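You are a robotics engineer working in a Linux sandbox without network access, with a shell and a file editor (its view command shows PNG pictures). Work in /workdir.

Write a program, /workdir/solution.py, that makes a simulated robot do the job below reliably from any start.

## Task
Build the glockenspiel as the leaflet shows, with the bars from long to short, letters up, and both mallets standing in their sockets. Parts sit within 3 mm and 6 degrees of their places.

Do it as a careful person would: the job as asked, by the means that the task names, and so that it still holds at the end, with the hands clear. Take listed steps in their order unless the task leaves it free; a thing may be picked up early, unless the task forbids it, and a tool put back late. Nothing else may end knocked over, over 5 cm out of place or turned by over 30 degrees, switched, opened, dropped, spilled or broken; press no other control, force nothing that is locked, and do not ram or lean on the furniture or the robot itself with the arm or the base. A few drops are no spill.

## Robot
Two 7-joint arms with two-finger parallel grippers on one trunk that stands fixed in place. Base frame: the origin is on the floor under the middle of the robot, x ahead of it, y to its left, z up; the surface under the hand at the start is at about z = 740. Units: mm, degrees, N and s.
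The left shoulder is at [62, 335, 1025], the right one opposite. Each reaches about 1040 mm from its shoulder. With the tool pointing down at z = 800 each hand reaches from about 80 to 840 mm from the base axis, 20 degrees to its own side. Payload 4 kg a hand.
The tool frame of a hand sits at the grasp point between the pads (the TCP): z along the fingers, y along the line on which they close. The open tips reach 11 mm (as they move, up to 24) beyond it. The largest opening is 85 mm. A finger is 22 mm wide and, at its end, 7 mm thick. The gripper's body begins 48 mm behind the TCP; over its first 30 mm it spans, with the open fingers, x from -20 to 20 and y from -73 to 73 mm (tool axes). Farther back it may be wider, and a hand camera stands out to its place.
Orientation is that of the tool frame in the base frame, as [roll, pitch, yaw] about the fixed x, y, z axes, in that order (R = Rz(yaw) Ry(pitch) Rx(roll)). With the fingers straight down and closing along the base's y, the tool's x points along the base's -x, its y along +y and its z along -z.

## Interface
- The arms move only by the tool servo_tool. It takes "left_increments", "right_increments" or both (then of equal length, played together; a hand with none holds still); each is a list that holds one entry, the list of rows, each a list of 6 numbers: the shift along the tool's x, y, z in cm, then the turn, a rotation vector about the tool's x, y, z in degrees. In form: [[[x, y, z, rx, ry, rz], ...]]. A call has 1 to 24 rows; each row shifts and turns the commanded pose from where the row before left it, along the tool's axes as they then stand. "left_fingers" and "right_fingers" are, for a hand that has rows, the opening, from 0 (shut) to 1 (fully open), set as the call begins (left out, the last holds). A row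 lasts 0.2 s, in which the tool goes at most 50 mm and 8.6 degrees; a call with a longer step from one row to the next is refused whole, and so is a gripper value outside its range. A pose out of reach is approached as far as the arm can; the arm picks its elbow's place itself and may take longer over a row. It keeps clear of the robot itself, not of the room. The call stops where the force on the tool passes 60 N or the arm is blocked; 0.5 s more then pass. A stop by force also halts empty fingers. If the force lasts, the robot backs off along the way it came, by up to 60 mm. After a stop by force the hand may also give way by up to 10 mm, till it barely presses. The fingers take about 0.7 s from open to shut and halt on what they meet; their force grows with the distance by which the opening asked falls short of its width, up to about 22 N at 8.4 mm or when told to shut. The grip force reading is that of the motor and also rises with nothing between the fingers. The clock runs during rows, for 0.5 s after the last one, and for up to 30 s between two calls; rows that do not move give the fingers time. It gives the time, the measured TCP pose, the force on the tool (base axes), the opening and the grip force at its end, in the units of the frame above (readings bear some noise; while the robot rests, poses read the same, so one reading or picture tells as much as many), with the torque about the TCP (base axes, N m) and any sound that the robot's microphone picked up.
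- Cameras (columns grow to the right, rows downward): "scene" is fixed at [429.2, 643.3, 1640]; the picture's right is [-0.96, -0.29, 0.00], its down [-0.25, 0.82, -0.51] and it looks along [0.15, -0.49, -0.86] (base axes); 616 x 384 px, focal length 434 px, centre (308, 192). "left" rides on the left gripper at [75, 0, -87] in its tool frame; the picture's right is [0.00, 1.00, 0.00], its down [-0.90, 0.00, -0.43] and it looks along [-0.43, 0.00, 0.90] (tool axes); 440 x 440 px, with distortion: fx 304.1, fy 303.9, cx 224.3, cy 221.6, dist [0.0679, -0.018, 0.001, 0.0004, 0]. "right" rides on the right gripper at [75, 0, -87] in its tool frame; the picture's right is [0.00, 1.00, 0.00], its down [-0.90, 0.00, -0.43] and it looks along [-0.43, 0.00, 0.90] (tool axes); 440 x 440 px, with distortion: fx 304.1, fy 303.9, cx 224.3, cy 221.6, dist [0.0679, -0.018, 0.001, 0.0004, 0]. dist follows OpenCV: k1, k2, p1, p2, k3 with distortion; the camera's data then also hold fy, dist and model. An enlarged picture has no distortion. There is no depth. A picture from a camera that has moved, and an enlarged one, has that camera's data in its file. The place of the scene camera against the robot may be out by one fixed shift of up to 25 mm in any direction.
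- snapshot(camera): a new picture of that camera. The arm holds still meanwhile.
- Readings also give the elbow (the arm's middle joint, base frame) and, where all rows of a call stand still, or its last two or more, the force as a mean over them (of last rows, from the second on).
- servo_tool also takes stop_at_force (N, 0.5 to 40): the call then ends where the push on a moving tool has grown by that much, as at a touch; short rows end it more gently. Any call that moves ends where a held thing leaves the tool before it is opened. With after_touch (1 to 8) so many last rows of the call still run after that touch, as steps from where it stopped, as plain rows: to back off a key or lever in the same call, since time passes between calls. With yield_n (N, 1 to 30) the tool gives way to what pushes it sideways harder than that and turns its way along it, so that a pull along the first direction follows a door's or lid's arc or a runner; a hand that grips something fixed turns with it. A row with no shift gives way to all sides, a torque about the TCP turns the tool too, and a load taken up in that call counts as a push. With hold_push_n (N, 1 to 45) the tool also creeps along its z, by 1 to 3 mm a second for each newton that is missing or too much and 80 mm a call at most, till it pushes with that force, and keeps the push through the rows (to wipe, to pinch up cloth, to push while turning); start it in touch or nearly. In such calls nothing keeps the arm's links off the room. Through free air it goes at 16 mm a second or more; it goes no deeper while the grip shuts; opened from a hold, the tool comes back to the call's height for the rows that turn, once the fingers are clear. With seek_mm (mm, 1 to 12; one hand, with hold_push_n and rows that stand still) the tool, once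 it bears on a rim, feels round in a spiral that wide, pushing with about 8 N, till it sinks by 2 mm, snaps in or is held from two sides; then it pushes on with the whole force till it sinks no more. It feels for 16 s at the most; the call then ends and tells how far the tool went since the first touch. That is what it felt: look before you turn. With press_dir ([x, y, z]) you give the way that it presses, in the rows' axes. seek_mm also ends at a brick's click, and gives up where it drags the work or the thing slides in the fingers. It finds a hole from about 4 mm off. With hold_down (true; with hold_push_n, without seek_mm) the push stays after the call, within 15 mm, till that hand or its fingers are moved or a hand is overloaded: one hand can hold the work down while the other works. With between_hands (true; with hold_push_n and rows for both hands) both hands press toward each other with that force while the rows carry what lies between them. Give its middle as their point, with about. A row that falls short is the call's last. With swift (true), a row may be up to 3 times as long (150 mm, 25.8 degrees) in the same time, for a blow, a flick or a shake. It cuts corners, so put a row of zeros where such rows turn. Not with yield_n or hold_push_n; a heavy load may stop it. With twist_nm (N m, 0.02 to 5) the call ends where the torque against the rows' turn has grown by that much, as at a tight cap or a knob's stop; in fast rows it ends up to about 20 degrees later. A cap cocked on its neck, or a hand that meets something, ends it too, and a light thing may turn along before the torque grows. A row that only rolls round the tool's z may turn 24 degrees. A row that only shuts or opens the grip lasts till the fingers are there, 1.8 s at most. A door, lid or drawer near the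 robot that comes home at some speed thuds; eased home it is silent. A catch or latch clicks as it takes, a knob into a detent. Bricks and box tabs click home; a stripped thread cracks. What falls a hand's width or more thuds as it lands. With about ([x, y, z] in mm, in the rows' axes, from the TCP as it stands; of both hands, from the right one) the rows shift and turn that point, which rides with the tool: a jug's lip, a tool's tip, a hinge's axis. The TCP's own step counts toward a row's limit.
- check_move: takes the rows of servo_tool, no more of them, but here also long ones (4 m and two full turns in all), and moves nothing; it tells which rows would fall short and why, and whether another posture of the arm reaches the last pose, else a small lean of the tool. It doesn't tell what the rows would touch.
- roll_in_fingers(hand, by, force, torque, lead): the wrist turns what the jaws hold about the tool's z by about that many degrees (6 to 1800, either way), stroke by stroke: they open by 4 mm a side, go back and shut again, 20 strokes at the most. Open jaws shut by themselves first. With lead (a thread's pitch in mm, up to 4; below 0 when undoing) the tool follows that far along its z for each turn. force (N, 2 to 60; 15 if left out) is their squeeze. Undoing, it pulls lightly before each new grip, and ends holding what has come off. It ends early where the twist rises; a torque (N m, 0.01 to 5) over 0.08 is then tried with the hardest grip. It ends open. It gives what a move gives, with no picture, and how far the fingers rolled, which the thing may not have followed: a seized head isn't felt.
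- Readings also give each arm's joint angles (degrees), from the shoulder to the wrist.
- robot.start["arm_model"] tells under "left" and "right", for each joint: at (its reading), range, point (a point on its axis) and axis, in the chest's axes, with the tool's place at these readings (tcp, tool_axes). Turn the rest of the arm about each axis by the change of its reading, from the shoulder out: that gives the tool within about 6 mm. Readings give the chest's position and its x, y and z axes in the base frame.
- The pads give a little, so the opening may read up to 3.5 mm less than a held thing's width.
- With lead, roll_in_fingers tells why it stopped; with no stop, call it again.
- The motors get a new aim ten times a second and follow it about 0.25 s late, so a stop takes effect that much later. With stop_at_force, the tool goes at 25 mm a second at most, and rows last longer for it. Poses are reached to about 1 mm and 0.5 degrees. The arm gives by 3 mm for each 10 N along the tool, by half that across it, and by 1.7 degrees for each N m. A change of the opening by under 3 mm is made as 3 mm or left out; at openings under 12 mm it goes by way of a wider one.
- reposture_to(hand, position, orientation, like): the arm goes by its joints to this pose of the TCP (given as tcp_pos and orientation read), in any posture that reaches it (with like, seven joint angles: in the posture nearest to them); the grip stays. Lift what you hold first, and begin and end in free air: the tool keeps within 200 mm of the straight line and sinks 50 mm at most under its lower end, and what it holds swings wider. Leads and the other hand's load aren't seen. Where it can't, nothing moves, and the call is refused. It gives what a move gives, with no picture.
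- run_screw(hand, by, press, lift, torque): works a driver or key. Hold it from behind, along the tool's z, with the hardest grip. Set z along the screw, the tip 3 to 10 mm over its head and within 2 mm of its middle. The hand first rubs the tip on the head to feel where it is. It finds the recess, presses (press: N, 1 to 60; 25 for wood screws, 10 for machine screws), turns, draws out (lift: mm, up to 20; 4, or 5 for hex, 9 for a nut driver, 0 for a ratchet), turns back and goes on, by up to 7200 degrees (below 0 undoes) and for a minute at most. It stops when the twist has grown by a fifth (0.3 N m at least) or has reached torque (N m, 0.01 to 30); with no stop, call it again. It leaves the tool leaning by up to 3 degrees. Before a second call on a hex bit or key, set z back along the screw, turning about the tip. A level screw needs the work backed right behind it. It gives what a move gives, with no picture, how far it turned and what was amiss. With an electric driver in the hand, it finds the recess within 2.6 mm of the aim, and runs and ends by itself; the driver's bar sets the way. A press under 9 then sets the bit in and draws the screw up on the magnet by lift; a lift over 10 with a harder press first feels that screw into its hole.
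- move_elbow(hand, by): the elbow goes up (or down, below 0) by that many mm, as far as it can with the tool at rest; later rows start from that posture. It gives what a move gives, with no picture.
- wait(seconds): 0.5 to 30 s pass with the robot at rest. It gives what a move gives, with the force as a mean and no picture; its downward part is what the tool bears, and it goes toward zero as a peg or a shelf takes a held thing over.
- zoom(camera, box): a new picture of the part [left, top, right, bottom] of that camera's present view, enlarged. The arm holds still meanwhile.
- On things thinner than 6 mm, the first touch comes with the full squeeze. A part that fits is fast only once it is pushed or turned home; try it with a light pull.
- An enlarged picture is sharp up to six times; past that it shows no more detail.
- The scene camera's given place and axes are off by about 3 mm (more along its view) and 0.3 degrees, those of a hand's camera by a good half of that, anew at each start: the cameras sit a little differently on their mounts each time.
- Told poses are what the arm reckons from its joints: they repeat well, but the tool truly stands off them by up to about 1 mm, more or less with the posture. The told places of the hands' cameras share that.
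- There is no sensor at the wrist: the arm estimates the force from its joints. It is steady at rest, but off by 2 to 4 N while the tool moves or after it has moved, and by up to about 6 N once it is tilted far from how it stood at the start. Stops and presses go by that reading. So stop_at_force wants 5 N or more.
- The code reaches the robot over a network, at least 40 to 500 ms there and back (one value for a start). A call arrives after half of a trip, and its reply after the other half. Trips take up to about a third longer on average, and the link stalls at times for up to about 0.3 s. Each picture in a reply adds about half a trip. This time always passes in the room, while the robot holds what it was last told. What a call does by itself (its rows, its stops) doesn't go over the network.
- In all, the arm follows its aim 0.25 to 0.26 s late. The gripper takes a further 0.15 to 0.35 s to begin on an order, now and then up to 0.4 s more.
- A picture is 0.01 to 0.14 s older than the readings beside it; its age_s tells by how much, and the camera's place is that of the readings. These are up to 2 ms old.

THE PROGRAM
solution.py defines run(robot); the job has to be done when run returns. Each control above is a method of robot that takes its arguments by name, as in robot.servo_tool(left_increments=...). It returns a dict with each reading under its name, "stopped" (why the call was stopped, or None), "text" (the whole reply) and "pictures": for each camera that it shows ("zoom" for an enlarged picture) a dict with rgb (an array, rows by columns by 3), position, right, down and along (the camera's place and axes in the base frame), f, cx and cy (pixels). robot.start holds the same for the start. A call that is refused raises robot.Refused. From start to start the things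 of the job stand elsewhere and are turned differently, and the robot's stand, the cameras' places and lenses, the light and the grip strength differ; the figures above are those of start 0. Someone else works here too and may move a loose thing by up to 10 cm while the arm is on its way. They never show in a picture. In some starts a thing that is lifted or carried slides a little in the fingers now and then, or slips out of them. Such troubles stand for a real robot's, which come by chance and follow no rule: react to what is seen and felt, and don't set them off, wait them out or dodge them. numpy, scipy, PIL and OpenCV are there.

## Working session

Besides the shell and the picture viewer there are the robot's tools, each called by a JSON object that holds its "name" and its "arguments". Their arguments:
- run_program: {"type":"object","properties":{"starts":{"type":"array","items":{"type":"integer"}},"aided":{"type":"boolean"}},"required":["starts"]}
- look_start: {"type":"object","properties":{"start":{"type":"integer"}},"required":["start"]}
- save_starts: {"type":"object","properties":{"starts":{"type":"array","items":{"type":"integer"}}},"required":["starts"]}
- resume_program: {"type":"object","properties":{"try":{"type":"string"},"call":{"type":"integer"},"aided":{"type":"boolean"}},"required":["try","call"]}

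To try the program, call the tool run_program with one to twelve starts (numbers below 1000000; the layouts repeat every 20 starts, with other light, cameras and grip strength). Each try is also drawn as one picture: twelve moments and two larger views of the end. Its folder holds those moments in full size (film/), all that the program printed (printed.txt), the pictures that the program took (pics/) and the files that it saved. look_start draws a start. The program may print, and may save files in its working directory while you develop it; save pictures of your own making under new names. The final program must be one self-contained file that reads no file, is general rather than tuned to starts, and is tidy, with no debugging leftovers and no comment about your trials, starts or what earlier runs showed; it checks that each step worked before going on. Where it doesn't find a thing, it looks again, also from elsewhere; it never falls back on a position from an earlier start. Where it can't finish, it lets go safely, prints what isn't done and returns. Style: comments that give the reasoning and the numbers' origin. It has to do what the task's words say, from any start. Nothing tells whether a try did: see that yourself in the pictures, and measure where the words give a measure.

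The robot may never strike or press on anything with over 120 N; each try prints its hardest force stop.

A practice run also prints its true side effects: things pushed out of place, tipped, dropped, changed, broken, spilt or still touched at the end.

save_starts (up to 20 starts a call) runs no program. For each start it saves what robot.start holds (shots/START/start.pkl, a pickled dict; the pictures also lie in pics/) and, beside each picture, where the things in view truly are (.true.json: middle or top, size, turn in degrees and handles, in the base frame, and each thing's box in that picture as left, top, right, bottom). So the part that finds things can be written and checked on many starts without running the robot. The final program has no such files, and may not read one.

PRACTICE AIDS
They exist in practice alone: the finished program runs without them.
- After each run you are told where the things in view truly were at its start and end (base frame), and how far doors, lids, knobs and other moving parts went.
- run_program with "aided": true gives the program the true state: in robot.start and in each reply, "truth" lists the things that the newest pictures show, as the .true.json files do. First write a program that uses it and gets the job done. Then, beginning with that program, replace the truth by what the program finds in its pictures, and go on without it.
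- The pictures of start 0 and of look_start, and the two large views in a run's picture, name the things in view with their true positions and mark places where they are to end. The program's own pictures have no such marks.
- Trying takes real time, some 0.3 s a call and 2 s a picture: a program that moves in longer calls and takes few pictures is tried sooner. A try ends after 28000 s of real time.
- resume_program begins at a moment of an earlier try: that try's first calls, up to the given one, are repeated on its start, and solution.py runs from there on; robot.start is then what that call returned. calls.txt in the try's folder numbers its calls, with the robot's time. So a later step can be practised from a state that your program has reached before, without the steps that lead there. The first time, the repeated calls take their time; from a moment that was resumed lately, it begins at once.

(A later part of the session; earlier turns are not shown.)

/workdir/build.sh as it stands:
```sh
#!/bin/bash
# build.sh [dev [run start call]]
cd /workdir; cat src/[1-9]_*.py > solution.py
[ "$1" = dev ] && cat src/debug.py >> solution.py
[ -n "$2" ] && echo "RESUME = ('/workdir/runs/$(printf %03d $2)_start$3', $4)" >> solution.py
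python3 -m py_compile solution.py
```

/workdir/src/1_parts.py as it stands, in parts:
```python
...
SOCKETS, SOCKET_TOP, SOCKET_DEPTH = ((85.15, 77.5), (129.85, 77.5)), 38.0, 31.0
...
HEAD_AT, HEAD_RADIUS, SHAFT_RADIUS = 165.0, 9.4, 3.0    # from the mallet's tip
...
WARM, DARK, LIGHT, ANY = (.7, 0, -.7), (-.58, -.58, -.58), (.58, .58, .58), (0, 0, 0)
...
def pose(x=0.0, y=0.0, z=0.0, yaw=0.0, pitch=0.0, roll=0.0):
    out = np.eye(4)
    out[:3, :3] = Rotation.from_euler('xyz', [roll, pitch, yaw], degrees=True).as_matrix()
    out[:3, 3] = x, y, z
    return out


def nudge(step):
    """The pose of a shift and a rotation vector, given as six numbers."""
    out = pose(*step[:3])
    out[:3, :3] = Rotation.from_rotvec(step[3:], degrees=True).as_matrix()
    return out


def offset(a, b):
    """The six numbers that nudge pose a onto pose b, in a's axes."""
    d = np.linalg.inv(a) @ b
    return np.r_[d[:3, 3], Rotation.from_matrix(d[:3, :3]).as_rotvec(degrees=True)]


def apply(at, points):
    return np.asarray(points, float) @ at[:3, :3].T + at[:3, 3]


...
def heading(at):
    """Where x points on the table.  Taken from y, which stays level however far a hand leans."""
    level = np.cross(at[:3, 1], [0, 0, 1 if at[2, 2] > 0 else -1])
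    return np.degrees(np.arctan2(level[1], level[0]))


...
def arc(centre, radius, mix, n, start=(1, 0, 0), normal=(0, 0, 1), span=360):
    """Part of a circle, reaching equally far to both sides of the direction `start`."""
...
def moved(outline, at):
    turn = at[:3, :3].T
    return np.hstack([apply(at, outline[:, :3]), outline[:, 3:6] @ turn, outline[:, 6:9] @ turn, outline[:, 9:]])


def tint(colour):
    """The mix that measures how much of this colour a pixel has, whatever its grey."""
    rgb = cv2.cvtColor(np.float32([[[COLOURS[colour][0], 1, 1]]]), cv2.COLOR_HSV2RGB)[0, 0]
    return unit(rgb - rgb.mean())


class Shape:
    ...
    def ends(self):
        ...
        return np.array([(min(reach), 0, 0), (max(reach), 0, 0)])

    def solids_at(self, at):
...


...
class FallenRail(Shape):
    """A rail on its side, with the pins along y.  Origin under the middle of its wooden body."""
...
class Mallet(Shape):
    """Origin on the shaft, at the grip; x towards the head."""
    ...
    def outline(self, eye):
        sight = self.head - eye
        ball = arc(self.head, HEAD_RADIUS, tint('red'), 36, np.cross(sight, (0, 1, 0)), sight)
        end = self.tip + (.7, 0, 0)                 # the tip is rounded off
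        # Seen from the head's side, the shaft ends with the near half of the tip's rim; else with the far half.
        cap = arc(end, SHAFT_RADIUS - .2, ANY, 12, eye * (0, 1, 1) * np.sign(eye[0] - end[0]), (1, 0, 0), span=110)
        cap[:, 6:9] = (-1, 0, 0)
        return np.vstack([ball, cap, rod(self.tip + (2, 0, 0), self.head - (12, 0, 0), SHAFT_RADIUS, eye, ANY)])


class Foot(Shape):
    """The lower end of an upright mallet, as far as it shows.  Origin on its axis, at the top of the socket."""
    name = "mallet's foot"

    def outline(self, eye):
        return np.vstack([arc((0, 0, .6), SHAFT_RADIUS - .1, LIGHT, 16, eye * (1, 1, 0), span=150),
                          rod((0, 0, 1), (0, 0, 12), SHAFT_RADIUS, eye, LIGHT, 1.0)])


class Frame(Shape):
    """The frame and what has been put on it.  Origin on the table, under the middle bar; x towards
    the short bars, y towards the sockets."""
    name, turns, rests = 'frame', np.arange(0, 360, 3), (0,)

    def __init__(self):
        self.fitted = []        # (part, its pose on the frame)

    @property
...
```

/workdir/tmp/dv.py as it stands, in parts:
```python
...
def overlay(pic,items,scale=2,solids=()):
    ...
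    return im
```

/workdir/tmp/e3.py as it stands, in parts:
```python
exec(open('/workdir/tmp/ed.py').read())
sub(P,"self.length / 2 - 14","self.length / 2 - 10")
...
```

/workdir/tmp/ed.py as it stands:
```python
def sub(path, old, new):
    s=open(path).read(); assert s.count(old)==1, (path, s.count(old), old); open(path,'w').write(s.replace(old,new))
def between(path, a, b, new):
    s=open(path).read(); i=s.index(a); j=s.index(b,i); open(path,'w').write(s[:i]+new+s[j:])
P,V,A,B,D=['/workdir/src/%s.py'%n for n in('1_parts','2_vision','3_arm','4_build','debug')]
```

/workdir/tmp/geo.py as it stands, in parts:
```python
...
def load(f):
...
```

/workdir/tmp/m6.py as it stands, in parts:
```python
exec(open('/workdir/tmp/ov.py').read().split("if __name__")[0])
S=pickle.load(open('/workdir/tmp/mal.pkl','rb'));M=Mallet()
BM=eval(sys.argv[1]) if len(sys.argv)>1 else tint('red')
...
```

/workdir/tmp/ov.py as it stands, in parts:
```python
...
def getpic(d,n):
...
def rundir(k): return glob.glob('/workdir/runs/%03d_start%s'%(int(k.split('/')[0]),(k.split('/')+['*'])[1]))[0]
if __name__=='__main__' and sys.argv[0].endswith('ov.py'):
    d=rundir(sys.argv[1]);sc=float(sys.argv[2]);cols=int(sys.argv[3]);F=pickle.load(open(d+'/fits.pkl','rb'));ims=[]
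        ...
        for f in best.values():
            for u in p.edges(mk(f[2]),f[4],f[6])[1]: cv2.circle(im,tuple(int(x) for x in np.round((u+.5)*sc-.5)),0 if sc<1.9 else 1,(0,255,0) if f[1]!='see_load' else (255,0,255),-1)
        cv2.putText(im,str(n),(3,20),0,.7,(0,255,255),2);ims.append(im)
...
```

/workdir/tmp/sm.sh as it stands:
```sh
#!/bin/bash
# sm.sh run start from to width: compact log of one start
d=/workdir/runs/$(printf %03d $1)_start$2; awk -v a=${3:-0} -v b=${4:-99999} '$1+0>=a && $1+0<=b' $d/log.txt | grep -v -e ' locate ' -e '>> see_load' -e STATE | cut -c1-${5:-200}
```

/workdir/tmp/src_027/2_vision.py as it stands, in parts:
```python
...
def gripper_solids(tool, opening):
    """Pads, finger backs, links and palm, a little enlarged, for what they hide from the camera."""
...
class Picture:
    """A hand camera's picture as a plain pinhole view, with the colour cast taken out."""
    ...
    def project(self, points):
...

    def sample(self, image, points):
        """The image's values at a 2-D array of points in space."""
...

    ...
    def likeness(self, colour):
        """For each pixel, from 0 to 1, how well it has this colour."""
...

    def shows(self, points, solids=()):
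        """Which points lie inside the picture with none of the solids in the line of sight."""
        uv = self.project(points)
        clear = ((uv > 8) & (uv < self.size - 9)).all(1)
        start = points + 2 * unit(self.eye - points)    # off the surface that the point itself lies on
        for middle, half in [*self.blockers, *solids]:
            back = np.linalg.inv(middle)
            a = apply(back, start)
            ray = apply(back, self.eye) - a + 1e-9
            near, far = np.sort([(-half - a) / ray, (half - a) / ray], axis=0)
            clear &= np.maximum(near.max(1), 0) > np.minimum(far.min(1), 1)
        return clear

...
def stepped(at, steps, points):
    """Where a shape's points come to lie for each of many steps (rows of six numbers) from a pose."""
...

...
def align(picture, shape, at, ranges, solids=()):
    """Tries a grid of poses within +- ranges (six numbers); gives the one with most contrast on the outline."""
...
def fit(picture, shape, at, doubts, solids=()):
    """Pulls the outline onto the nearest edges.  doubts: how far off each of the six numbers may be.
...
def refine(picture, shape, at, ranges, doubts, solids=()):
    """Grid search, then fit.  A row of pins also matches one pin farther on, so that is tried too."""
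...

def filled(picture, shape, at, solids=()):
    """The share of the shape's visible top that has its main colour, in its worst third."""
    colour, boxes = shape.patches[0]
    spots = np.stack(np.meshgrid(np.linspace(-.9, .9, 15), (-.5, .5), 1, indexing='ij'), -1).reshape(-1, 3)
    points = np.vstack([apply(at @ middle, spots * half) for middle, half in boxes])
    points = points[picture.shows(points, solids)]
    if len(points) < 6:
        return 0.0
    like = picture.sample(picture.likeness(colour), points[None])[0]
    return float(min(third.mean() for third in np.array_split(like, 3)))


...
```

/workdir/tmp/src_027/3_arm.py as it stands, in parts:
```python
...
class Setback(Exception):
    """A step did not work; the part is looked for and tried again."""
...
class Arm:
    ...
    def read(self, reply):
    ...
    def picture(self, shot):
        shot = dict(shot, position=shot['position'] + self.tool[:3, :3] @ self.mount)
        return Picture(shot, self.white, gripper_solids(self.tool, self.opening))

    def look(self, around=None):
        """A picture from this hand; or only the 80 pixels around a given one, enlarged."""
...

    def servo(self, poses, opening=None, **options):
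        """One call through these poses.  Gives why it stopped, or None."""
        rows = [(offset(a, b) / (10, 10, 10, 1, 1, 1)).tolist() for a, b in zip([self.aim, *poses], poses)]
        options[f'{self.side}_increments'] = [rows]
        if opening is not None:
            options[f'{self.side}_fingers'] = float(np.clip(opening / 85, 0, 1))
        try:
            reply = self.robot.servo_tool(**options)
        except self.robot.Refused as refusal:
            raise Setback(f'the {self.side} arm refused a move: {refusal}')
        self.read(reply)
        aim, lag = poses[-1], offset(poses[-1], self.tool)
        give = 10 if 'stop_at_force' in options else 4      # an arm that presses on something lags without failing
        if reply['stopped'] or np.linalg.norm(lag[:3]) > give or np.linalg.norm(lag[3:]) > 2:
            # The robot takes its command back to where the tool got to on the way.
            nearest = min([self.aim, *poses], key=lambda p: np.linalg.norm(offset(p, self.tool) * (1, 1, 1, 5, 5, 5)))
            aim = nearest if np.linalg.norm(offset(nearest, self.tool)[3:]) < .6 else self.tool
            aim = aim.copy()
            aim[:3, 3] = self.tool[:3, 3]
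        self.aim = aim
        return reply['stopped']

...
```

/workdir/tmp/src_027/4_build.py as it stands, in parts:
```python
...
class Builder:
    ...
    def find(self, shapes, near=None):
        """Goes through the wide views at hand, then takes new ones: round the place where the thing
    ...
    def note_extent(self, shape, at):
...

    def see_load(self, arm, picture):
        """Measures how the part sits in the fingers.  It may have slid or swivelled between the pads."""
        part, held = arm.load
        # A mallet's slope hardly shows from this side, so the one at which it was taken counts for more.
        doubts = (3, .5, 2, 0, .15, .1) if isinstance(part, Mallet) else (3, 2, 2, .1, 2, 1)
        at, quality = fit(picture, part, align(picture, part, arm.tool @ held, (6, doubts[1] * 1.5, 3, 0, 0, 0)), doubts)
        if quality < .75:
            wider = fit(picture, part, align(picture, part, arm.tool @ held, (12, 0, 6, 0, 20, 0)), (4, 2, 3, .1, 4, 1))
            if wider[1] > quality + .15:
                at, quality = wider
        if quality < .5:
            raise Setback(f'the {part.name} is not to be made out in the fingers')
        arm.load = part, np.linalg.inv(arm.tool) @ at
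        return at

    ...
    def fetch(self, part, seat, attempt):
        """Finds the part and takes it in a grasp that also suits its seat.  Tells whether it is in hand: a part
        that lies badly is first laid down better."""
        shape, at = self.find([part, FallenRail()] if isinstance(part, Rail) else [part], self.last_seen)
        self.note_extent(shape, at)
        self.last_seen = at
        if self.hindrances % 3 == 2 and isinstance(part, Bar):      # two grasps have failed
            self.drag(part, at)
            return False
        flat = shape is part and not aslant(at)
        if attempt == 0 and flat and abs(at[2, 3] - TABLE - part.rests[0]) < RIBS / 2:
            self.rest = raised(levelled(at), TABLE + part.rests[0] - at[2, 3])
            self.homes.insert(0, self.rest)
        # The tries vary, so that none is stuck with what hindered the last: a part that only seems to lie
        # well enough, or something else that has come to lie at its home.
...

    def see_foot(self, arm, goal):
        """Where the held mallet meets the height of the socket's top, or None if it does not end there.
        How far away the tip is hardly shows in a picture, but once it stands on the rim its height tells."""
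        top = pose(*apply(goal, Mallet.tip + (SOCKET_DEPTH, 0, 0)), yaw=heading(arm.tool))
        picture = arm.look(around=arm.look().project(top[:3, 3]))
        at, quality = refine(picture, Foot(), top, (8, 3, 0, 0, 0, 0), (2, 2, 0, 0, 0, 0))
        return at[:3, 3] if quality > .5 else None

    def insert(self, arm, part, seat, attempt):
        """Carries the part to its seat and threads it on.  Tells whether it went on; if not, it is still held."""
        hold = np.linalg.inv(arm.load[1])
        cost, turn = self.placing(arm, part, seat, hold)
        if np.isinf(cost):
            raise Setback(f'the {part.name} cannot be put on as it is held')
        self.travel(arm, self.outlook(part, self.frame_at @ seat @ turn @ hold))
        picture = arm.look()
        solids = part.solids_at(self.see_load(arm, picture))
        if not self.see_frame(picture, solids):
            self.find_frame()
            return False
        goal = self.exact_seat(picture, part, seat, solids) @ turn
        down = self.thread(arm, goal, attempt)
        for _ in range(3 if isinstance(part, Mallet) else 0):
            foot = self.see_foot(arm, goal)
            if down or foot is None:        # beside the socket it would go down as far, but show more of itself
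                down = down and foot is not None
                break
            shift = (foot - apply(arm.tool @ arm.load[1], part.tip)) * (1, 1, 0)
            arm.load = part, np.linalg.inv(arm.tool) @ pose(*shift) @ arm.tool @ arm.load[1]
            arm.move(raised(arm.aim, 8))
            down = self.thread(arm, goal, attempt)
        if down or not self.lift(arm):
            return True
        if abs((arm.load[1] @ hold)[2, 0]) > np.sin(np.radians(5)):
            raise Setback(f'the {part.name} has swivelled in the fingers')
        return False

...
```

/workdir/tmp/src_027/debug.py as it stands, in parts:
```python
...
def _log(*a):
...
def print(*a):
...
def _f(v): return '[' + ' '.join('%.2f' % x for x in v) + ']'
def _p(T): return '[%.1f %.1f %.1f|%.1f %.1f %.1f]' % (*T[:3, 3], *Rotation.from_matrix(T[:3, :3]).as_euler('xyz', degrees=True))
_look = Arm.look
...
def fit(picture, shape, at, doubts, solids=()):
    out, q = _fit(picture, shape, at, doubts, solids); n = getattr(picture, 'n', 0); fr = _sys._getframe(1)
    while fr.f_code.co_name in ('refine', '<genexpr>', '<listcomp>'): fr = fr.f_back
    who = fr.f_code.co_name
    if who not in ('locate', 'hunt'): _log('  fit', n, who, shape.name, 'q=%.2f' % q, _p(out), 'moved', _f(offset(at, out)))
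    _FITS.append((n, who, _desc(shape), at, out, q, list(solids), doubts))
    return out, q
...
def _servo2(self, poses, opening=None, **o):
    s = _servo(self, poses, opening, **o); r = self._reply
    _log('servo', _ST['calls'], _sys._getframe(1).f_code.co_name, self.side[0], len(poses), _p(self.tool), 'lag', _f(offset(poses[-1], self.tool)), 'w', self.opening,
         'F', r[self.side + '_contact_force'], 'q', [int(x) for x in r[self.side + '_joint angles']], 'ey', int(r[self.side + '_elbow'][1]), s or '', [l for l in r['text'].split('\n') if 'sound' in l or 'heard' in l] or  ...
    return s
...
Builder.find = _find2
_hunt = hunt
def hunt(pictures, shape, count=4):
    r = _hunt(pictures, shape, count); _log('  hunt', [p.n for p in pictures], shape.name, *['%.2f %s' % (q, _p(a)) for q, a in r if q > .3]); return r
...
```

View /workdir/tmp/a.png

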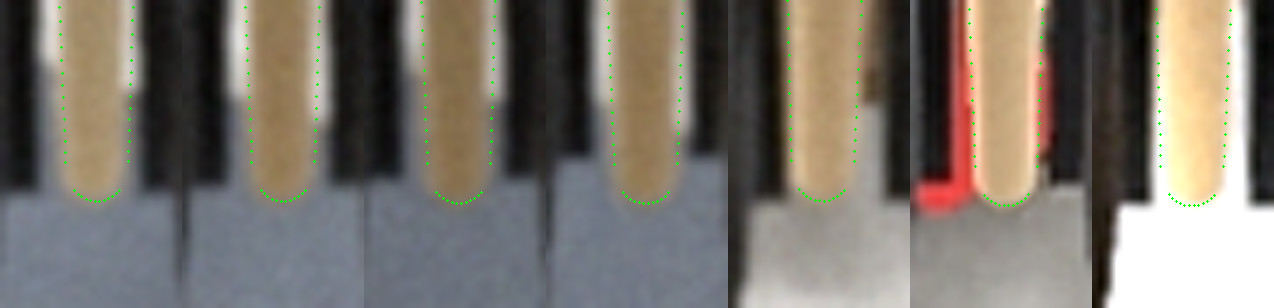

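```bash
cd /workdir && python3 - <<'EOF'
exec(open('/workdir/tmp/ed.py').read())
sub(P,"""        ball = arc(self.head, HEAD_RADIUS, tint('red'), 36, np.cross(sight, (0, 1, 0)), sight)
""","""        ball = arc(self.head, HEAD_RADIUS, ANY, 36, np.cross(sight, (0, 1, 0)), sight)      # red bars may lie behind it
""")
sub(P,'''class Foot(Shape):''','''class MalletEnd(Shape):
    """A mallet's head or the last 20 mm of its shaft.  Origin in the middle of the head."""
    name = "mallet's end"

    def __init__(self, end):
        self.end, self.reach = end - Mallet.head, HEAD_RADIUS + 1 if end is Mallet.head else 20

    def outline(self, eye):
        rows = moved(Mallet().outline(eye + Mallet.head), pose(*-Mallet.head))
        return rows[np.linalg.norm(rows[:, :3] - self.end, axis=1) < self.reach]


class Foot(Shape):''')
sub(V,'''def filled(picture''','''def fit_held(picture, part, at):
    """Measures a part in the fingers, as (pose, quality).  It may have slid or swivelled between the pads."""
    if isinstance(part, Mallet):
        # The shaft's long flanks would match at any slope.  So the head is found first; as far as it has sunk,
        # the mallet has swivelled about the grip, and where the shaft ends tells the rest.
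        before = at @ pose(*part.head)
        head, _ = refine(picture, MalletEnd(part.head), before, (6, 3, 13, 0, 0, 0), (3, 2, 3, 0, 0, 0))
        head = head @ pose(pitch=-np.degrees(offset(before, head)[2] / part.head[0]))
        head = align(picture, MalletEnd(part.tip), head, (0, 0, 0, 0, 5, 1))
        return fit(picture, part, head @ pose(*-part.head), (3, 2, 3, 0, 1.5, .5))
    close = fit(picture, part, align(picture, part, at, (6, 3, 3, 0, 0, 0)), (3, 2, 2, .1, 2, 1))
    if close[1] >= .75:
        return close
    wider = fit(picture, part, align(picture, part, at, (12, 0, 6, 0, 20, 0)), (4, 2, 3, .1, 4, 1))
    return wider if wider[1] > close[1] + .15 else close


def filled(picture''')
between(B,'''    def see_load(self, arm, picture):''','''        if quality < .5:
            raise Setback(f'the {part.name} is not to be made out''','''    def see_load(self, arm, picture):
        """Measures how the part sits in the fingers, and gives its pose."""
        part, held = arm.load
        at, quality = fit_held(picture, part, arm.tool @ held)
''')
sub(A,"""        return Picture(shot, self.white, gripper_solids(self.tool, self.opening))
""","""        # The camera's place against the fingers is told to about 2 mm, which would mask a flank of a mallet's shaft.
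        slack = 8 if self.load and isinstance(self.load[0], Mallet) else 0
        return Picture(shot, self.white, gripper_solids(self.tool, self.opening + slack))
""")
sub(D,"while fr.f_code.co_name in ('refine', '<genexpr>', '<listcomp>')","while fr.f_code.co_name in ('refine', '<genexpr>', '<listcomp>', 'fit_held')")
EOF
cat > tmp/m9.py <<'EOF'
exec(open('/workdir/tmp/ov.py').read().split("if __name__")[0])
S=pickle.load(open('/workdir/tmp/mal.pkl','rb'));M=Mallet();Q=[];ims=[];T=[]
for k,s in enumerate(S):
    ev=s['ev'];Ls=[e for e in ev if e[0]=='see_load'];held=None
    for e in Ls:
        p=getpic(s['d'],e[1]);f=s['F'][e][0];p.blockers=gripper_solids(p.tool,p.opening+8)
        a,q=fit_held(p,M,f[3] if held is None else p.tool@held);held=np.linalg.inv(p.tool)@a;Q.append((round(q,2),k,e[1]))
    for i,e in enumerate(ev):
        if e[0]=='see_foot':
            p=getpic(s['d'],e[1]);f=s['F'][e][0];p.blockers=gripper_solids(p.tool,p.opening+8)
            a,q=refine(p,Foot(),f[3],(8,3,0,0,0,0),(2,2,0,0,0,0));T.append((q,f[5],k,ev[i-1],p,a))
print(sorted(Q)[:14],len(Q))
T.sort(key=lambda t:t[0]);print([round(t[0],2) for t in T])
for q,q0,k,th,p,a in T[:39]:
    u,v=p.project(a[:3,3]).astype(int);p.blockers=[];im=np.pad(overlay(p,[(Foot(),a)],1),((200,200),(200,200),(0,0)))[v+110:v+310,u+145:u+255].copy()
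    cv2.putText(im,'%d %s %.2f'%(k,'xD'[th[1]],q),(0,14),0,.5,(0,255,255),1);ims.append(im)
c=13
cv2.imwrite('/workdir/tmp/a.png',np.vstack([np.hstack(ims[k:k+c]) for k in range(0,len(ims),c)]))
EOF
python3 tmp/m9.py
```

```text
[(0.51, 55, 96), (0.6, 55, 95), (0.6, 64, 109), (0.61, 75, 112), (0.61, 75, 113), (0.62, 18, 198), (0.62, 65, 117), (0.64, 66, 123), (0.65, 19, 204), (0.65, 38, 84), (0.65, 62, 97), (0.66, 15, 392), (0.66, 20, 224), (0.66, 39, 90)] 189
[0.2, 0.3, 0.3, 0.3, 0.4, 0.46, 0.5, 0.5, 0.5, 0.5, 0.6, 0.6, 0.6, 0.61, 0.61, 0.61, 0.61, 0.61, 0.7, 0.7, 0.7, 0.7, 0.7, 0.7, 0.7, 0.75, 0.8, 0.8, 0.8, 0.8, 0.8, 0.8, 0.8, 0.8, 0.8, 0.8, 0.8, 0.8, 0.8, 0.8, 0.8, 0.89, 0.89, 0.89, 0.89, 0.89, 0.89, 0.89, 0.9, 0.9, 0.9, 0.9, 0.9, 0.9, 0.9, 0.9, 0.9, 0.93, 0.93, 0.93, 0.93, 0.93, 0.93, 0.93, 0.93, 0.93, 0.93, 0.93, 0.93, 0.96, 0.96, 0.96, 0.96, 0.96, 0.96, 0.96, 0.96, 0.96, 0.96, 0.96, 0.96, 1.0, 1.0, 1.0, 1.0, 1.0, 1.0, 1.0, 1.0, 1.0, 1.0, 1.0, 1.0, 1.0, 1.0, 1.0, 1.0, 1.0, 1.0, 1.0, 1.0, 1.0, 1.0, 1.0, 1.0, 1.0, 1.0, 1.0, 1.0, 1.0, 1.0]
```

View /workdir/tmp/a.png

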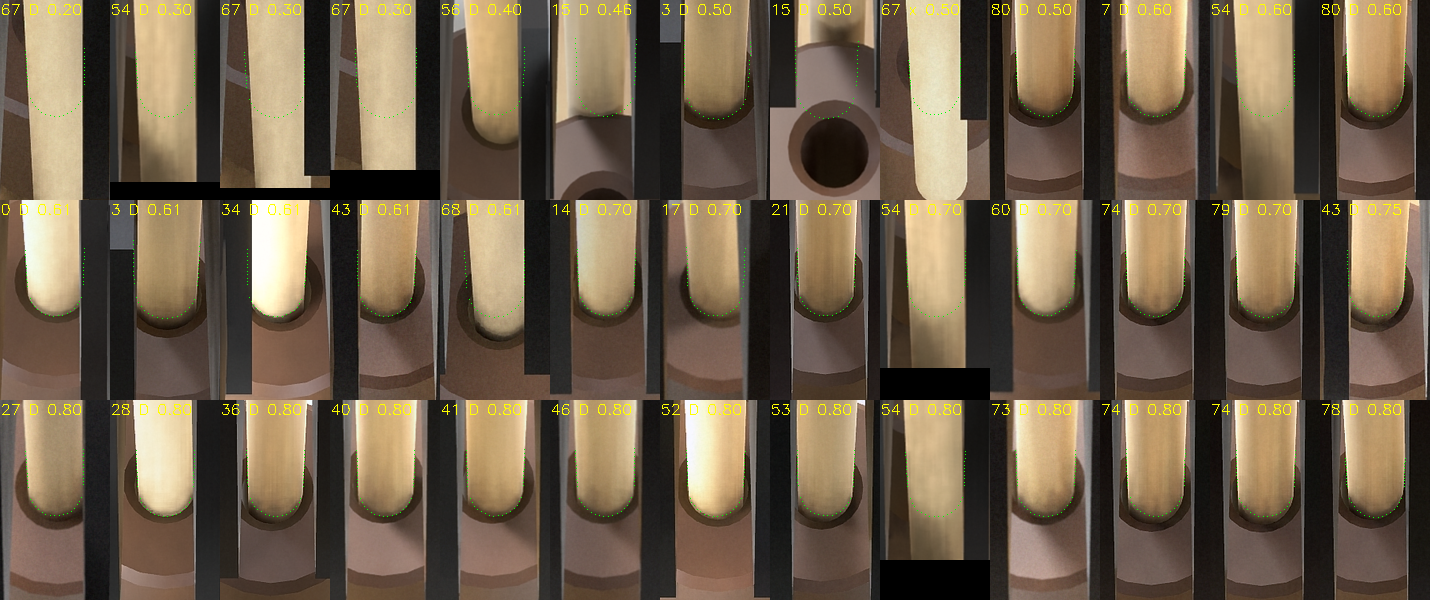

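```bash
cd /workdir && cat > tmp/m10.py <<'EOF'
exec(open('/workdir/tmp/ov.py').read().split("if __name__")[0])
S=pickle.load(open('/workdir/tmp/mal.pkl','rb'));ims=[];T=[]
def foot(picture, top):
    steps = np.array(list(product(np.arange(-8, 8, .15), np.arange(-3, 3, .15), *[[0]] * 4)))
    light, towards = np.log(picture.hsv[..., 2] + .02), apply(np.linalg.inv(top), picture.eye) * (1, 1, 0)
    inner, outer = (picture.sample(light, stepped(top, steps, arc((0, 0, .6), SHAFT_RADIUS + d, ANY, 15, towards, span=180)[:, :3])) for d in (R0, R1))
    thirds = (inner - outer).reshape(-1, 3, 5).mean(2)
    score=thirds.mean(1)+thirds.min(1)
    best = score.argmax()
    return top @ nudge(steps[best]), thirds[best].min(),steps[best]
R0,R1=map(float,sys.argv[1:3])
for k,s in enumerate(S):
    ev=s['ev']
    for i,e in enumerate(ev):
        if e[0]=='see_foot':
            p=getpic(s['d'],e[1]);f=s['F'][e][0]
            if 'top' not in s or 1:
                # the socket's top lies at the middle of the zoom
                ray=p.axes.T@np.r_[(np.array([219.5,219.5])-p.centre)/p.f,1];c=p.eye+ray*(f[3][2,3]-p.eye[2])/ray[2]
                top=f[3].copy();top[:3,3]=c
            a,q,st=foot(p,top);T.append((q,f[5],k,ev[i-1],p,a,st,offset(f[4],a)))
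T.sort(key=lambda t:t[0]);print([round(float(t[0]),2) for t in T])
g=np.array([t[7][:2] for t in T if t[1]>.85]);print('vs old',g.mean(0),g.std(0),np.abs(g).max(0))
print('D offsets',np.round(np.sort([np.hypot(*t[6][:2]) for t in T if t[3][1] and t[0]>.3]),1)[-14:])
for q,q0,k,th,p,a,st,_ in T[:26]:
    u,v=p.project(a[:3,3]).astype(int);p.blockers=[];im=np.pad(overlay(p,[(Foot(),a)],1),((200,200),(200,200),(0,0)))[v+130:v+290,u+145:u+255].copy()
    cv2.putText(im,'%d %s %.2f'%(k,'xD'[th[1]],q),(0,14),0,.5,(0,255,255),1);cv2.putText(im,'%.1f %.1f'%tuple(st[:2]),(0,154),0,.5,(0,255,255),1);ims.append(im)
c=13
cv2.imwrite('/workdir/tmp/a.png',np.vstack([np.hstack(ims[k:k+c]) for k in range(0,len(ims),c)]))
EOF
python3 tmp/m10.py -.7 .6
```

```text
[-0.02, -0.01, -0.0, 0.0, 0.0, 0.01, 0.02, 0.02, 0.05, 0.06, 0.29, 0.45, 0.54, 0.57, 0.57, 0.58, 0.58, 0.63, 0.66, 0.66, 0.68, 0.68, 0.69, 0.7, 0.7, 0.71, 0.71, 0.71, 0.72, 0.73, 0.74, 0.75, 0.75, 0.75, 0.76, 0.78, 0.78, 0.79, 0.79, 0.79, 0.8, 0.81, 0.81, 0.81, 0.81, 0.83, 0.83, 0.83, 0.83, 0.83, 0.84, 0.84, 0.84, 0.85, 0.87, 0.87, 0.87, 0.88, 0.88, 0.89, 0.9, 0.91, 0.91, 0.91, 0.91, 0.92, 0.92, 0.93, 0.93, 0.93, 0.94, 0.96, 0.96, 0.97, 0.98, 0.98, 0.99, 0.99, 1.0, 1.0, 1.0, 1.01, 1.01, 1.01, 1.01, 1.02, 1.02, 1.02, 1.03, 1.03, 1.05, 1.05, 1.07, 1.09, 1.09, 1.09, 1.1, 1.1, 1.12, 1.14, 1.16, 1.16, 1.17, 1.21, 1.22, 1.27, 1.3, 1.3, 1.35, 1.57, 1.66]
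vs old [0.41824667 0.00586699] [1.58543657 0.36673891] [12.92537415  2.32193956]
D offsets [2.3 2.3 2.3 2.3 2.3 2.5 2.5 2.5 2.6 2.6 2.7 2.9 3.6 3.7]
```

View /workdir/tmp/a.png

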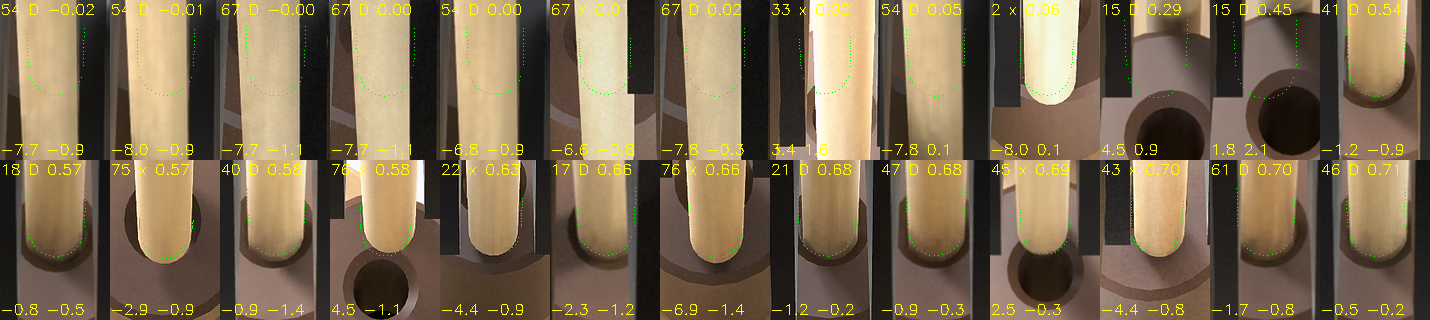

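```bash
cd /workdir && python3 - <<'EOF'
exec(open('/workdir/tmp/ed.py').read())
between(P,'class Foot(Shape):','class Frame(Shape):','')
sub(V,'''def filled(picture''','''def shaft_end(picture, top):
    """Where an upright mallet's light shaft ends on the dark top of a socket, or None if it goes on past it."""
    steps = np.array(list(product(np.arange(-10, 10, .15), np.arange(-3, 3, .15), *[[0]] * 4)))
    light, towards = np.log(picture.hsv[..., 2] + .02), apply(np.linalg.inv(top), picture.eye) * (1, 1, 0)
    rims = (arc((0, 0, .6), SHAFT_RADIUS + grow, ANY, 15, towards, span=180)[:, :3] for grow in (-.7, .6))
    inner, outer = (picture.sample(light, stepped(top, steps, rim)) for rim in rims)
    falls = (inner - outer).reshape(-1, 3, 5).mean(2)       # at one flank, at the end and at the other flank
    best = (falls.mean(1) + falls.min(1)).argmax()
    return apply(top, steps[best, :3]) if falls[best].min() > .35 else None     # shading along the shaft stays under .1


def filled(picture''')
between(B,'    def see_foot(self, arm, goal):','    def insert(','''    def see_foot(self, arm, goal):
        """Where the held mallet meets the height of the socket's top, or None if it does not end there."""
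        top = pose(*apply(goal, Mallet.tip + (SOCKET_DEPTH, 0, 0)), yaw=heading(arm.tool))
        return shaft_end(arm.look(around=arm.look().project(top[:3, 3])), top)

''')
sub(V,'''    def shows(self, points, solids=()):''','''    def shows_clutter(self, shape, at, solids):
        """Whether something other than the solids lies on the grey mat where the shape would lie."""
        points = apply(at, list(product(np.arange(*shape.ends[:, 0], 2), range(-9, 10, 2), [0])))
        vivid = self.sample(self.likeness('vivid'), points[None])[0]
        return 4 * vivid[self.shows(points, solids)].sum() > 130        # mm2, half of a mallet's head

    def shows(self, points, solids=()):''')
sub(B,'''        shape, at = self.find([part, FallenRail()] if isinstance(part, Rail) else [part], self.last_seen)
        self.note_extent(shape, at)
        self.last_seen = at
''','''        shape, at = part, self.rest
        if at is None:      # it has not just been laid down
            shape, at = self.find([part, FallenRail()] if isinstance(part, Rail) else [part], self.last_seen)
            if attempt:     # another part may have come to lie at a home, or this may be the twin of the one that lies there
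                solids = [(middle, half + 6) for middle, half in shape.solids_at(at)]
                self.homes = [home for home in self.homes if not self.sights[0].shows_clutter(part, home, solids)]
        self.note_extent(shape, at)
        self.last_seen = at
''')
sub(D,"_hunt = hunt\n","""_se = shaft_end
def shaft_end(picture, top):
    r = _se(picture, top); _log('  fit', picture.n, 'see_foot', None if r is None else _f(offset(top, pose(*r))[:2])); return r
_hunt = hunt
""")
EOF
sed -n '/def fetch/,/^    # ----/p' src/4_build.py | sed -n 1,36p; grep -n "homes" src/4_build.py | cut -c1-150
```

```text
    def fetch(self, part, seat, attempt):
        """Finds the part and takes it in a grasp that also suits its seat.  Tells whether it is in hand: a part
        that lies badly is first laid down better."""
        shape, at = part, self.rest
        if at is None:      # it has not just been laid down
            shape, at = self.find([part, FallenRail()] if isinstance(part, Rail) else [part], self.last_seen)
            if attempt:     # another part may have come to lie at a home, or this may be the twin of the one that lies there
                solids = [(middle, half + 6) for middle, half in shape.solids_at(at)]
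                self.homes = [home for home in self.homes if not self.sights[0].shows_clutter(part, home, solids)]
        self.note_extent(shape, at)
        self.last_seen = at
        if self.hindrances % 3 == 2 and isinstance(part, Bar):      # two grasps have failed
            self.drag(part, at)
            return False
        flat = shape is part and not aslant(at)
        if attempt == 0 and flat and abs(at[2, 3] - TABLE - part.rests[0]) < RIBS / 2:
            self.rest = raised(levelled(at), TABLE + part.rests[0] - at[2, 3])
            self.homes.insert(0, self.rest)
        # The tries vary, so that none is stuck with what hindered the last: a part that only seems to lie
        # well enough, or something else that has come to lie at its home.
        direct, ribs_first = flat and attempt % 2 and not self.hindrances, attempt < 6 + self.hindrances
        known = [self.rest] if self.rest is not None else self.homes if direct else []
        self.rest = next((place for place in known if flat and np.linalg.norm((at - place)[:3, 3]) < 15), None)
        if self.rest is not None:       # height and slope are known better than they are seen
            at = pose(*at[:2, 3], yaw=heading(at) - heading(self.rest)) @ pose(*-self.rest[:2, 3]) @ self.rest
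        elif not (direct and isinstance(part, Bar)) and self.shift(shape, at, ribs_first):
            return False
        elif not flat:
            raise Setback(f'the {part.name} cannot be moved to a free spot')
        for _ in range(2):              # the close look may show the letter the other way round
            choice = self.plan(part, at, self.seating_grasps(part), lambda arm, hold: self.placing(arm, part, seat, hold)[0])
            if not choice:
                break
            arm, hold = choice
            at, picture = self.inspect(arm, part, at, hold)
            side = letter_side(picture, part, at) if isinstance(part, Bar) else 1
54:        self.homes = []         # the places on the ribs where it and earlier parts of its kind lay at first
402:        return [home @ pose(yaw=turn) for home in self.homes for turn in (0, 180)]
451:        ribs = 90 + np.angle(sum(np.exp(2j * np.radians(heading(home))) for home in self.homes), deg=True) / 2
522:                self.homes = [home for home in self.homes if not self.sights[0].shows_clutter(part, home, solids)]
531:            self.homes.insert(0, self.rest)
535:        known = [self.rest] if self.rest is not None else self.homes if direct else []
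689:            self.homes = []
```

```bash
cd /workdir && tmp/sm.sh 27 41 502 520 230 | grep -v hunt; echo; tmp/sm.sh 27 41 592 612 230 | grep servo
```

```text
  502 servo 278 move l 1 [626.0 -138.8 855.4|172.7 19.4 64.2] lag [0.49 0.35 -0.48 0.11 -0.00 -0.03] w 60.0 F [1.9, -2.8, -0.7] q [32, 62, 1, 41, -21, 68, -90] ey 135  
  502 look 64 left [626.0 -138.8 855.4|172.7 19.4 64.2] 60.0
  502 >> shows_seated  85 mm yellow bar 
  502   fit 64 see_frame frame q=0.90 [547.9 -78.6 739.1|0.0 -0.0 -23.5] moved [0.28 -0.14 -0.94 0.00 -0.00 -0.01]
  502   fit 64 shows_seated 85 mm yellow bar q=0.89 [638.3 -117.8 784.4|-0.4 -0.5 66.9] moved [0.15 -0.56 0.92 -0.40 -0.49 0.40]
  502 << shows_seated True
  502 << seated True
  502 << put_on True
  502 >> put_on 80 mm green bar 
  502 >> find  
  502 >> plan 80 mm green bar   
  502    plan right [-8.1 0.0 21.5|180.0 -35.0 0.0]
  502 >> inspect right 80 mm green bar  
  502 >> park left
  509 servo 280 move l 17 [469.6 460.5 999.7|179.7 0.1 77.0] lag [0.40 -0.50 0.30 -0.30 -0.10 -0.08] w 60.0 F [0.9, -2.2, 0.1] q [-6, 18, 15, 92, -5, 68, -53] ey 350  
  515 servo 281 move r 18 [635.9 219.9 840.4|180.0 -34.9 2.2] lag [0.55 0.00 0.52 -0.09 -0.10 0.13] w 34.1 F [0.3, -2.1, 1.7] q [51, 64, -6, 46, 41, 52, -71] ey -35  
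  515 look 65 right [635.9 219.9 840.4|180.0 -34.9 2.2] 34.1
  515   fit 65 inspect 80 mm green bar q=1.00 [645.4 220.0 755.1|-0.0 0.0 2.3] moved [-0.04 -0.26 1.12 -0.00 0.00 -0.10]
  515 >> pick right 80 mm green bar  
  515 >> seize right 80 mm green bar  
  516 servo 283 move r 1 [639.5 220.3 811.1|-179.7 -35.2 2.1] lag [3.82 -0.50 -1.71 0.20 0.20 0.14] w 34.1 F [1.4, -0.7, 2.9] q [51, 67, -6, 46, 44, 50, -74] ey -32  
  518 servo 284 move r 1 [635.6 218.8 803.3|180.0 -34.9 2.2] lag [-3.89 0.85 2.41 -0.04 -0.10 0.05] w 34.1 F [0.9, -1.5, 0.1] q [51, 67, -6, 47, 44, 49, -75] ey -31  
  518 PRINT the right arm fell short of a pose: out of reach
  518 >> survey  

  595 servo 320 move l 8 [469.4 460.4 1000.4|-179.9 -0.0 18.9] lag [-0.44 -0.57 -0.40 0.10 0.00 0.02] w 85.2 F [0.0, -1.9, 0.6] q [-16, 18, 1, 92, 0, 68, 0] ey 374  
  601 servo 321 move r 18 [636.4 220.6 839.7|179.6 -34.8 2.4] lag [-0.58 -0.49 0.59 -0.30 -0.20 -0.14] w 34.1 F [-1.0, -1.1, 1.8] q [48, 66, -14, 44, 50, 56, -74] ey -45  
  602 servo 323 move r 1 [638.0 221.0 808.8|179.8 -35.4 2.3] lag [0.60 -0.20 -1.16 -0.12 0.40 -0.11] w 34.1 F [0.8, -1.0, 2.3] q [48, 68, -14, 46, 52, 53, -77] ey -40  
  604 servo 324 follow r 6 [637.3 220.5 784.0|179.6 -35.2 2.4] lag [-1.60 0.27 0.72 -0.26 0.20 -0.19] w 34.1 F [2.0, -1.4, 1.5] q [49, 70, -13, 46, 53, 51, -79] ey -34  
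  607 servo 325 follow r 7 [638.1 220.6 773.8|179.6 -35.2 2.4] lag [-1.06 0.21 1.35 -0.26 0.20 -0.19] w 34.1 F [1.6, -2.0, 0.0] q [49, 70, -13, 46, 53, 50, -79] ey -33  
  608 servo 326 grip r 1 [638.2 220.6 773.8|179.7 -35.2 2.4] lag [-0.97 0.21 1.41 -0.16 0.20 -0.19] w 19.9 F [1.8, -2.3, 0.3] q [49, 70, -13, 46, 53, 50, -79] ey -33  
  609 servo 327 move r 2 [638.3 220.4 820.3|179.7 -35.1 2.3] lag [-0.04 0.41 0.23 -0.22 0.10 -0.11] w 19.9 F [1.2, -1.0, -0.5] q [48, 67, -14, 45, 51, 54, -76] ey -42  
```

```bash
cd /workdir && cp solution.py tmp/sol_027_dev.py && cat > solution.py <<'EOF'
def run(robot):
    def go(rows):
        r = robot.servo_tool(right_increments=[rows]); print(r['stopped'], r['right_tcp_pos'], r['right_orientation'], [k for k in r if k not in robot.start], [l[:230] for l in r['text'].split('\n') if not l.startswith(('left_', 'right_', 'chest', 't:'))]); return r
    go([[4.5, 0, 0, 0, 0, 0]] * 6)
    go([[4.5, 0, 0, 0, 0, 0]] * 2)
    go([[0, 0, 0, 0, 0, 0]])
    go([[-1, 0, 0, 0, 0, 0]])
    go([[1.3, 0, 0, 0, 0, 0]])
    go([[1, 0, 0, 0, 0, 0]])
    go([[-2, 0, 0, 0, 0, 0]])
EOF
```

```text
(no output)
```

{"name": "run_program", "arguments": {"starts": [0], "aided": true}}

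```text
start 0: the program ran to its end; ended at 9 s after 7 calls; force stops 0; side effects: none; picture: runs/028_start0/film.png
truly, at the start (base frame, mm): glockenspiel frame middle [611.0, 57.0, 763.0], turned -40.0 degrees; pin rail middle [600.0, -219.0, 768.0], turned -7.0 degrees; pin rail middle [594.0, -269.0, 768.0], turned -7.0 degrees; long red chime bar middle [686.0, 371.0, 756.0], turned -92.0 degrees; long orange chime bar middle [522.0, 376.0, 756.0], turned -92.0 degrees; long yellow chime bar middle [525.0, -157.0, 756.0], turned -97.0 degrees; long green chime bar middle [519.0, 277.0, 756.0], turned -92.0 degrees; teal chime bar middle [689.0, 471.0, 756.0], turned -92.0 degrees; blue chime bar middle [525.0, 476.0, 756.0], turned -92.0 degrees; purple chime bar middle [683.0, 271.0, 756.0], turned -92.0 degrees; short red chime bar middle [520.0, 326.0, 756.0], turned -92.0 degrees; short orange chime bar middle [687.0, 421.0, 756.0], turned -92.0 degrees; short yellow chime bar middle [523.0, 426.0, 756.0], turned -92.0 degrees; short green chime bar middle [684.0, 321.0, 756.0], turned -92.0 degrees; wooden mallet middle [586.0, -321.0, 757.0], turned -97.0 degrees; wooden mallet middle [580.0, -366.0, 757.0], turned -97.0 degrees
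truly, at the end (base frame, mm): glockenspiel frame middle [611.0, 57.0, 763.0], turned -40.0 degrees; pin rail middle [600.0, -219.0, 768.0], turned -7.0 degrees; pin rail middle [594.0, -269.0, 768.0], turned -7.0 degrees; long red chime bar middle [686.0, 371.0, 756.0], turned -92.0 degrees; long orange chime bar middle [522.0, 376.0, 756.0], turned -92.0 degrees; long yellow chime bar middle [525.0, -157.0, 756.0], turned -97.0 degrees; long green chime bar middle [519.0, 277.0, 756.0], turned -92.0 degrees; teal chime bar middle [689.0, 471.0, 756.0], turned -92.0 degrees; blue chime bar middle [525.0, 476.0, 756.0], turned -92.0 degrees; purple chime bar middle [683.0, 271.0, 756.0], turned -92.0 degrees; short red chime bar middle [520.0, 326.0, 756.0], turned -92.0 degrees; short orange chime bar middle [687.0, 421.0, 756.0], turned -92.0 degrees; short yellow chime bar middle [523.0, 426.0, 756.0], turned -92.0 degrees; short green chime bar middle [684.0, 321.0, 756.0], turned -92.0 degrees; wooden mallet middle [586.0, -321.0, 757.0], turned -97.0 degrees; wooden mallet middle [580.0, -366.0, 757.0], turned -97.0 degrees
None [183.4, -74.7, 1054.7] [180.0, 0.2, 179.9] ["right joints allow a turn about the tool's z of"] ["right joints allow a turn about the tool's z of: [290.0, -50.0]"]
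None [93.8, -74.0, 1054.7] [180.0, 0.2, 180.0] ["right joints allow a turn about the tool's z of"] ["right joints allow a turn about the tool's z of: [350.0, -70.0]"]
None [93.9, -74.0, 1054.7] [180.0, 0.0, 179.9] ['left_mean force', 'right_mean force', "right joints allow a turn about the tool's z of"] ["right joints allow a turn about the tool's z of: [350.0, -70.0]"]
None [104.0, -73.9, 1054.7] [180.0, 0.0, 179.9] ["right joints allow a turn about the tool's z of"] ["right joints allow a turn about the tool's z of: [350.0, -70.0]"]
None [90.9, -73.7, 1054.6] [180.0, 0.1, 180.0] ["right joints allow a turn about the tool's z of"] ["right joints allow a turn about the tool's z of: [350.0, -70.0]"]
None [81.3, -74.1, 1054.7] [180.0, 0.1, 179.9] ["right joints allow a turn about the tool's z of"] ["right joints allow a turn about the tool's z of: [350.0, -70.0]"]
None [101.2, -74.0, 1054.6] [180.0, -0.1, 179.9] ["right joints allow a turn about the tool's z of"] ["right joints allow a turn about the tool's z of: [350.0, -70.0]"]
```

```bash
cd /workdir && cat > solution.py <<'EOF'
def run(robot):
    def go(rows):
        r = robot.servo_tool(right_increments=[rows]); print(r['stopped'], r['right_tcp_pos'], r['right_orientation'], [l[:230] for l in r['text'].split('\n') if not l.startswith(('left_', 'right_', 'chest', 't:', 'right joints'))]); return r
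    go([[-4.5, 0, 0, 0, 0, 0]] * 4)
    go([[-2, 0, 0, 0, 0, 0]] * 5)
    go([[0, 0, 0, 0, 0, 0]])
    go([[1, 0, 0, 0, 0, 0]])
    go([[-1.6, 0, 0, 0, 0, 0]])
    go([[1, 0, 0, 0, 0, 0]])
    go([[3, 0, 0, 0, 0, 0]])
EOF
```

```text
(no output)
```

{"name": "run_program", "arguments": {"starts": [0], "aided": true}}

```text
start 0: the program ran to its end; ended at 12 s after 7 calls; force stops 0; side effects: none; picture: runs/029_start0/film.png
truly, at the start (base frame, mm): glockenspiel frame middle [611.0, 57.0, 763.0], turned -40.0 degrees; pin rail middle [600.0, -219.0, 768.0], turned -7.0 degrees; pin rail middle [594.0, -269.0, 768.0], turned -7.0 degrees; long red chime bar middle [686.0, 371.0, 756.0], turned -92.0 degrees; long orange chime bar middle [522.0, 376.0, 756.0], turned -92.0 degrees; long yellow chime bar middle [525.0, -157.0, 756.0], turned -97.0 degrees; long green chime bar middle [519.0, 277.0, 756.0], turned -92.0 degrees; teal chime bar middle [689.0, 471.0, 756.0], turned -92.0 degrees; blue chime bar middle [525.0, 476.0, 756.0], turned -92.0 degrees; purple chime bar middle [683.0, 271.0, 756.0], turned -92.0 degrees; short red chime bar middle [520.0, 326.0, 756.0], turned -92.0 degrees; short orange chime bar middle [687.0, 421.0, 756.0], turned -92.0 degrees; short yellow chime bar middle [523.0, 426.0, 756.0], turned -92.0 degrees; short green chime bar middle [684.0, 321.0, 756.0], turned -92.0 degrees; wooden mallet middle [586.0, -321.0, 757.0], turned -97.0 degrees; wooden mallet middle [580.0, -366.0, 757.0], turned -97.0 degrees
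truly, at the end (base frame, mm): glockenspiel frame middle [611.0, 57.0, 763.0], turned -40.0 degrees; pin rail middle [600.0, -219.0, 768.0], turned -7.0 degrees; pin rail middle [594.0, -269.0, 768.0], turned -7.0 degrees; long red chime bar middle [686.0, 371.0, 756.0], turned -92.0 degrees; long orange chime bar middle [522.0, 376.0, 756.0], turned -92.0 degrees; long yellow chime bar middle [525.0, -157.0, 756.0], turned -97.0 degrees; long green chime bar middle [519.0, 277.0, 756.0], turned -92.0 degrees; teal chime bar middle [689.0, 471.0, 756.0], turned -92.0 degrees; blue chime bar middle [525.0, 476.0, 756.0], turned -92.0 degrees; purple chime bar middle [683.0, 271.0, 756.0], turned -92.0 degrees; short red chime bar middle [520.0, 326.0, 756.0], turned -92.0 degrees; short orange chime bar middle [687.0, 421.0, 756.0], turned -92.0 degrees; short yellow chime bar middle [523.0, 426.0, 756.0], turned -92.0 degrees; short green chime bar middle [684.0, 321.0, 756.0], turned -92.0 degrees; wooden mallet middle [586.0, -321.0, 757.0], turned -97.0 degrees; chime bar board middle [604.0, 374.0, 747.0], turned -92.0 degrees
None [633.8, -74.2, 1055.0] [179.9, -0.2, 179.9] []
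None [660.0, -74.5, 1054.3] [-180.0, 0.0, 179.9] ['right hand out of reach, approached as far as the arm can: row 2 (row 2: joint 4, 6 at its end (1 is at the shoulder); short by 14.0 mm and 0.0 degrees)']
None [660.1, -74.5, 1054.7] [-180.0, 0.1, 179.9] []
None [649.6, -74.3, 1054.2] [-179.9, 0.0, 179.9] []
None [664.1, -75.4, 1053.2] [180.0, 0.5, -179.9] []
None [656.1, -74.7, 1055.6] [-180.0, 0.0, 180.0] []
None [625.8, -74.1, 1055.2] [179.9, 0.0, 180.0] []
```

```bash
cd /workdir && python3 - <<'EOF'
exec(open('/workdir/tmp/ed.py').read())
sub(A,"""        aim, lag = poses[-1], offset(poses[-1], self.tool)
        give = 10 if 'stop_at_force' in options else 4      # an arm that presses on something lags without failing
        if reply['stopped'] or np.linalg.norm(lag[:3]) > give or np.linalg.norm(lag[3:]) > 2:
""","""        aim = poses[-1]
        give = 10 if 'stop_at_force' in options else 4      # an arm that presses on something lags without failing
        if not reply['stopped'] and self.lags(aim, give):   # it may not have come to rest yet
            self.read(self.robot.wait(seconds=1))
        if reply['stopped'] or self.lags(aim, give):
""")
sub(A,'''    def servo(self, poses, opening=None, **options):''','''    def lags(self, aim, give):
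        lag = offset(aim, self.tool)
        return np.linalg.norm(lag[:3]) > give or np.linalg.norm(lag[3:]) > 2

    def servo(self, poses, opening=None, **options):''')
sub(D,"if 'sound' in l or 'heard' in l]","if 'sound' in l or 'heard' in l or 'hand ' in l and 'stopped' not in l]")
EOF
for s in 41 35 38 39 43; do echo $s $(grep -B1 -E '>> put_on (mallet|80 mm)' runs/027_start$s/log.txt | grep STATE | awk '{print $3}'); done
./build.sh dev 27 41 $(grep -B1 '>> put_on 80 mm' runs/027_start41/log.txt | grep STATE | awk '{print $3}') && tail -1 solution.py
```

```text
41 279 343 367
35 271 294 569
38 342 364 413
39 355 376 472
43 338 361 813
RESUME = ('/workdir/runs/027_start41', 279)
```

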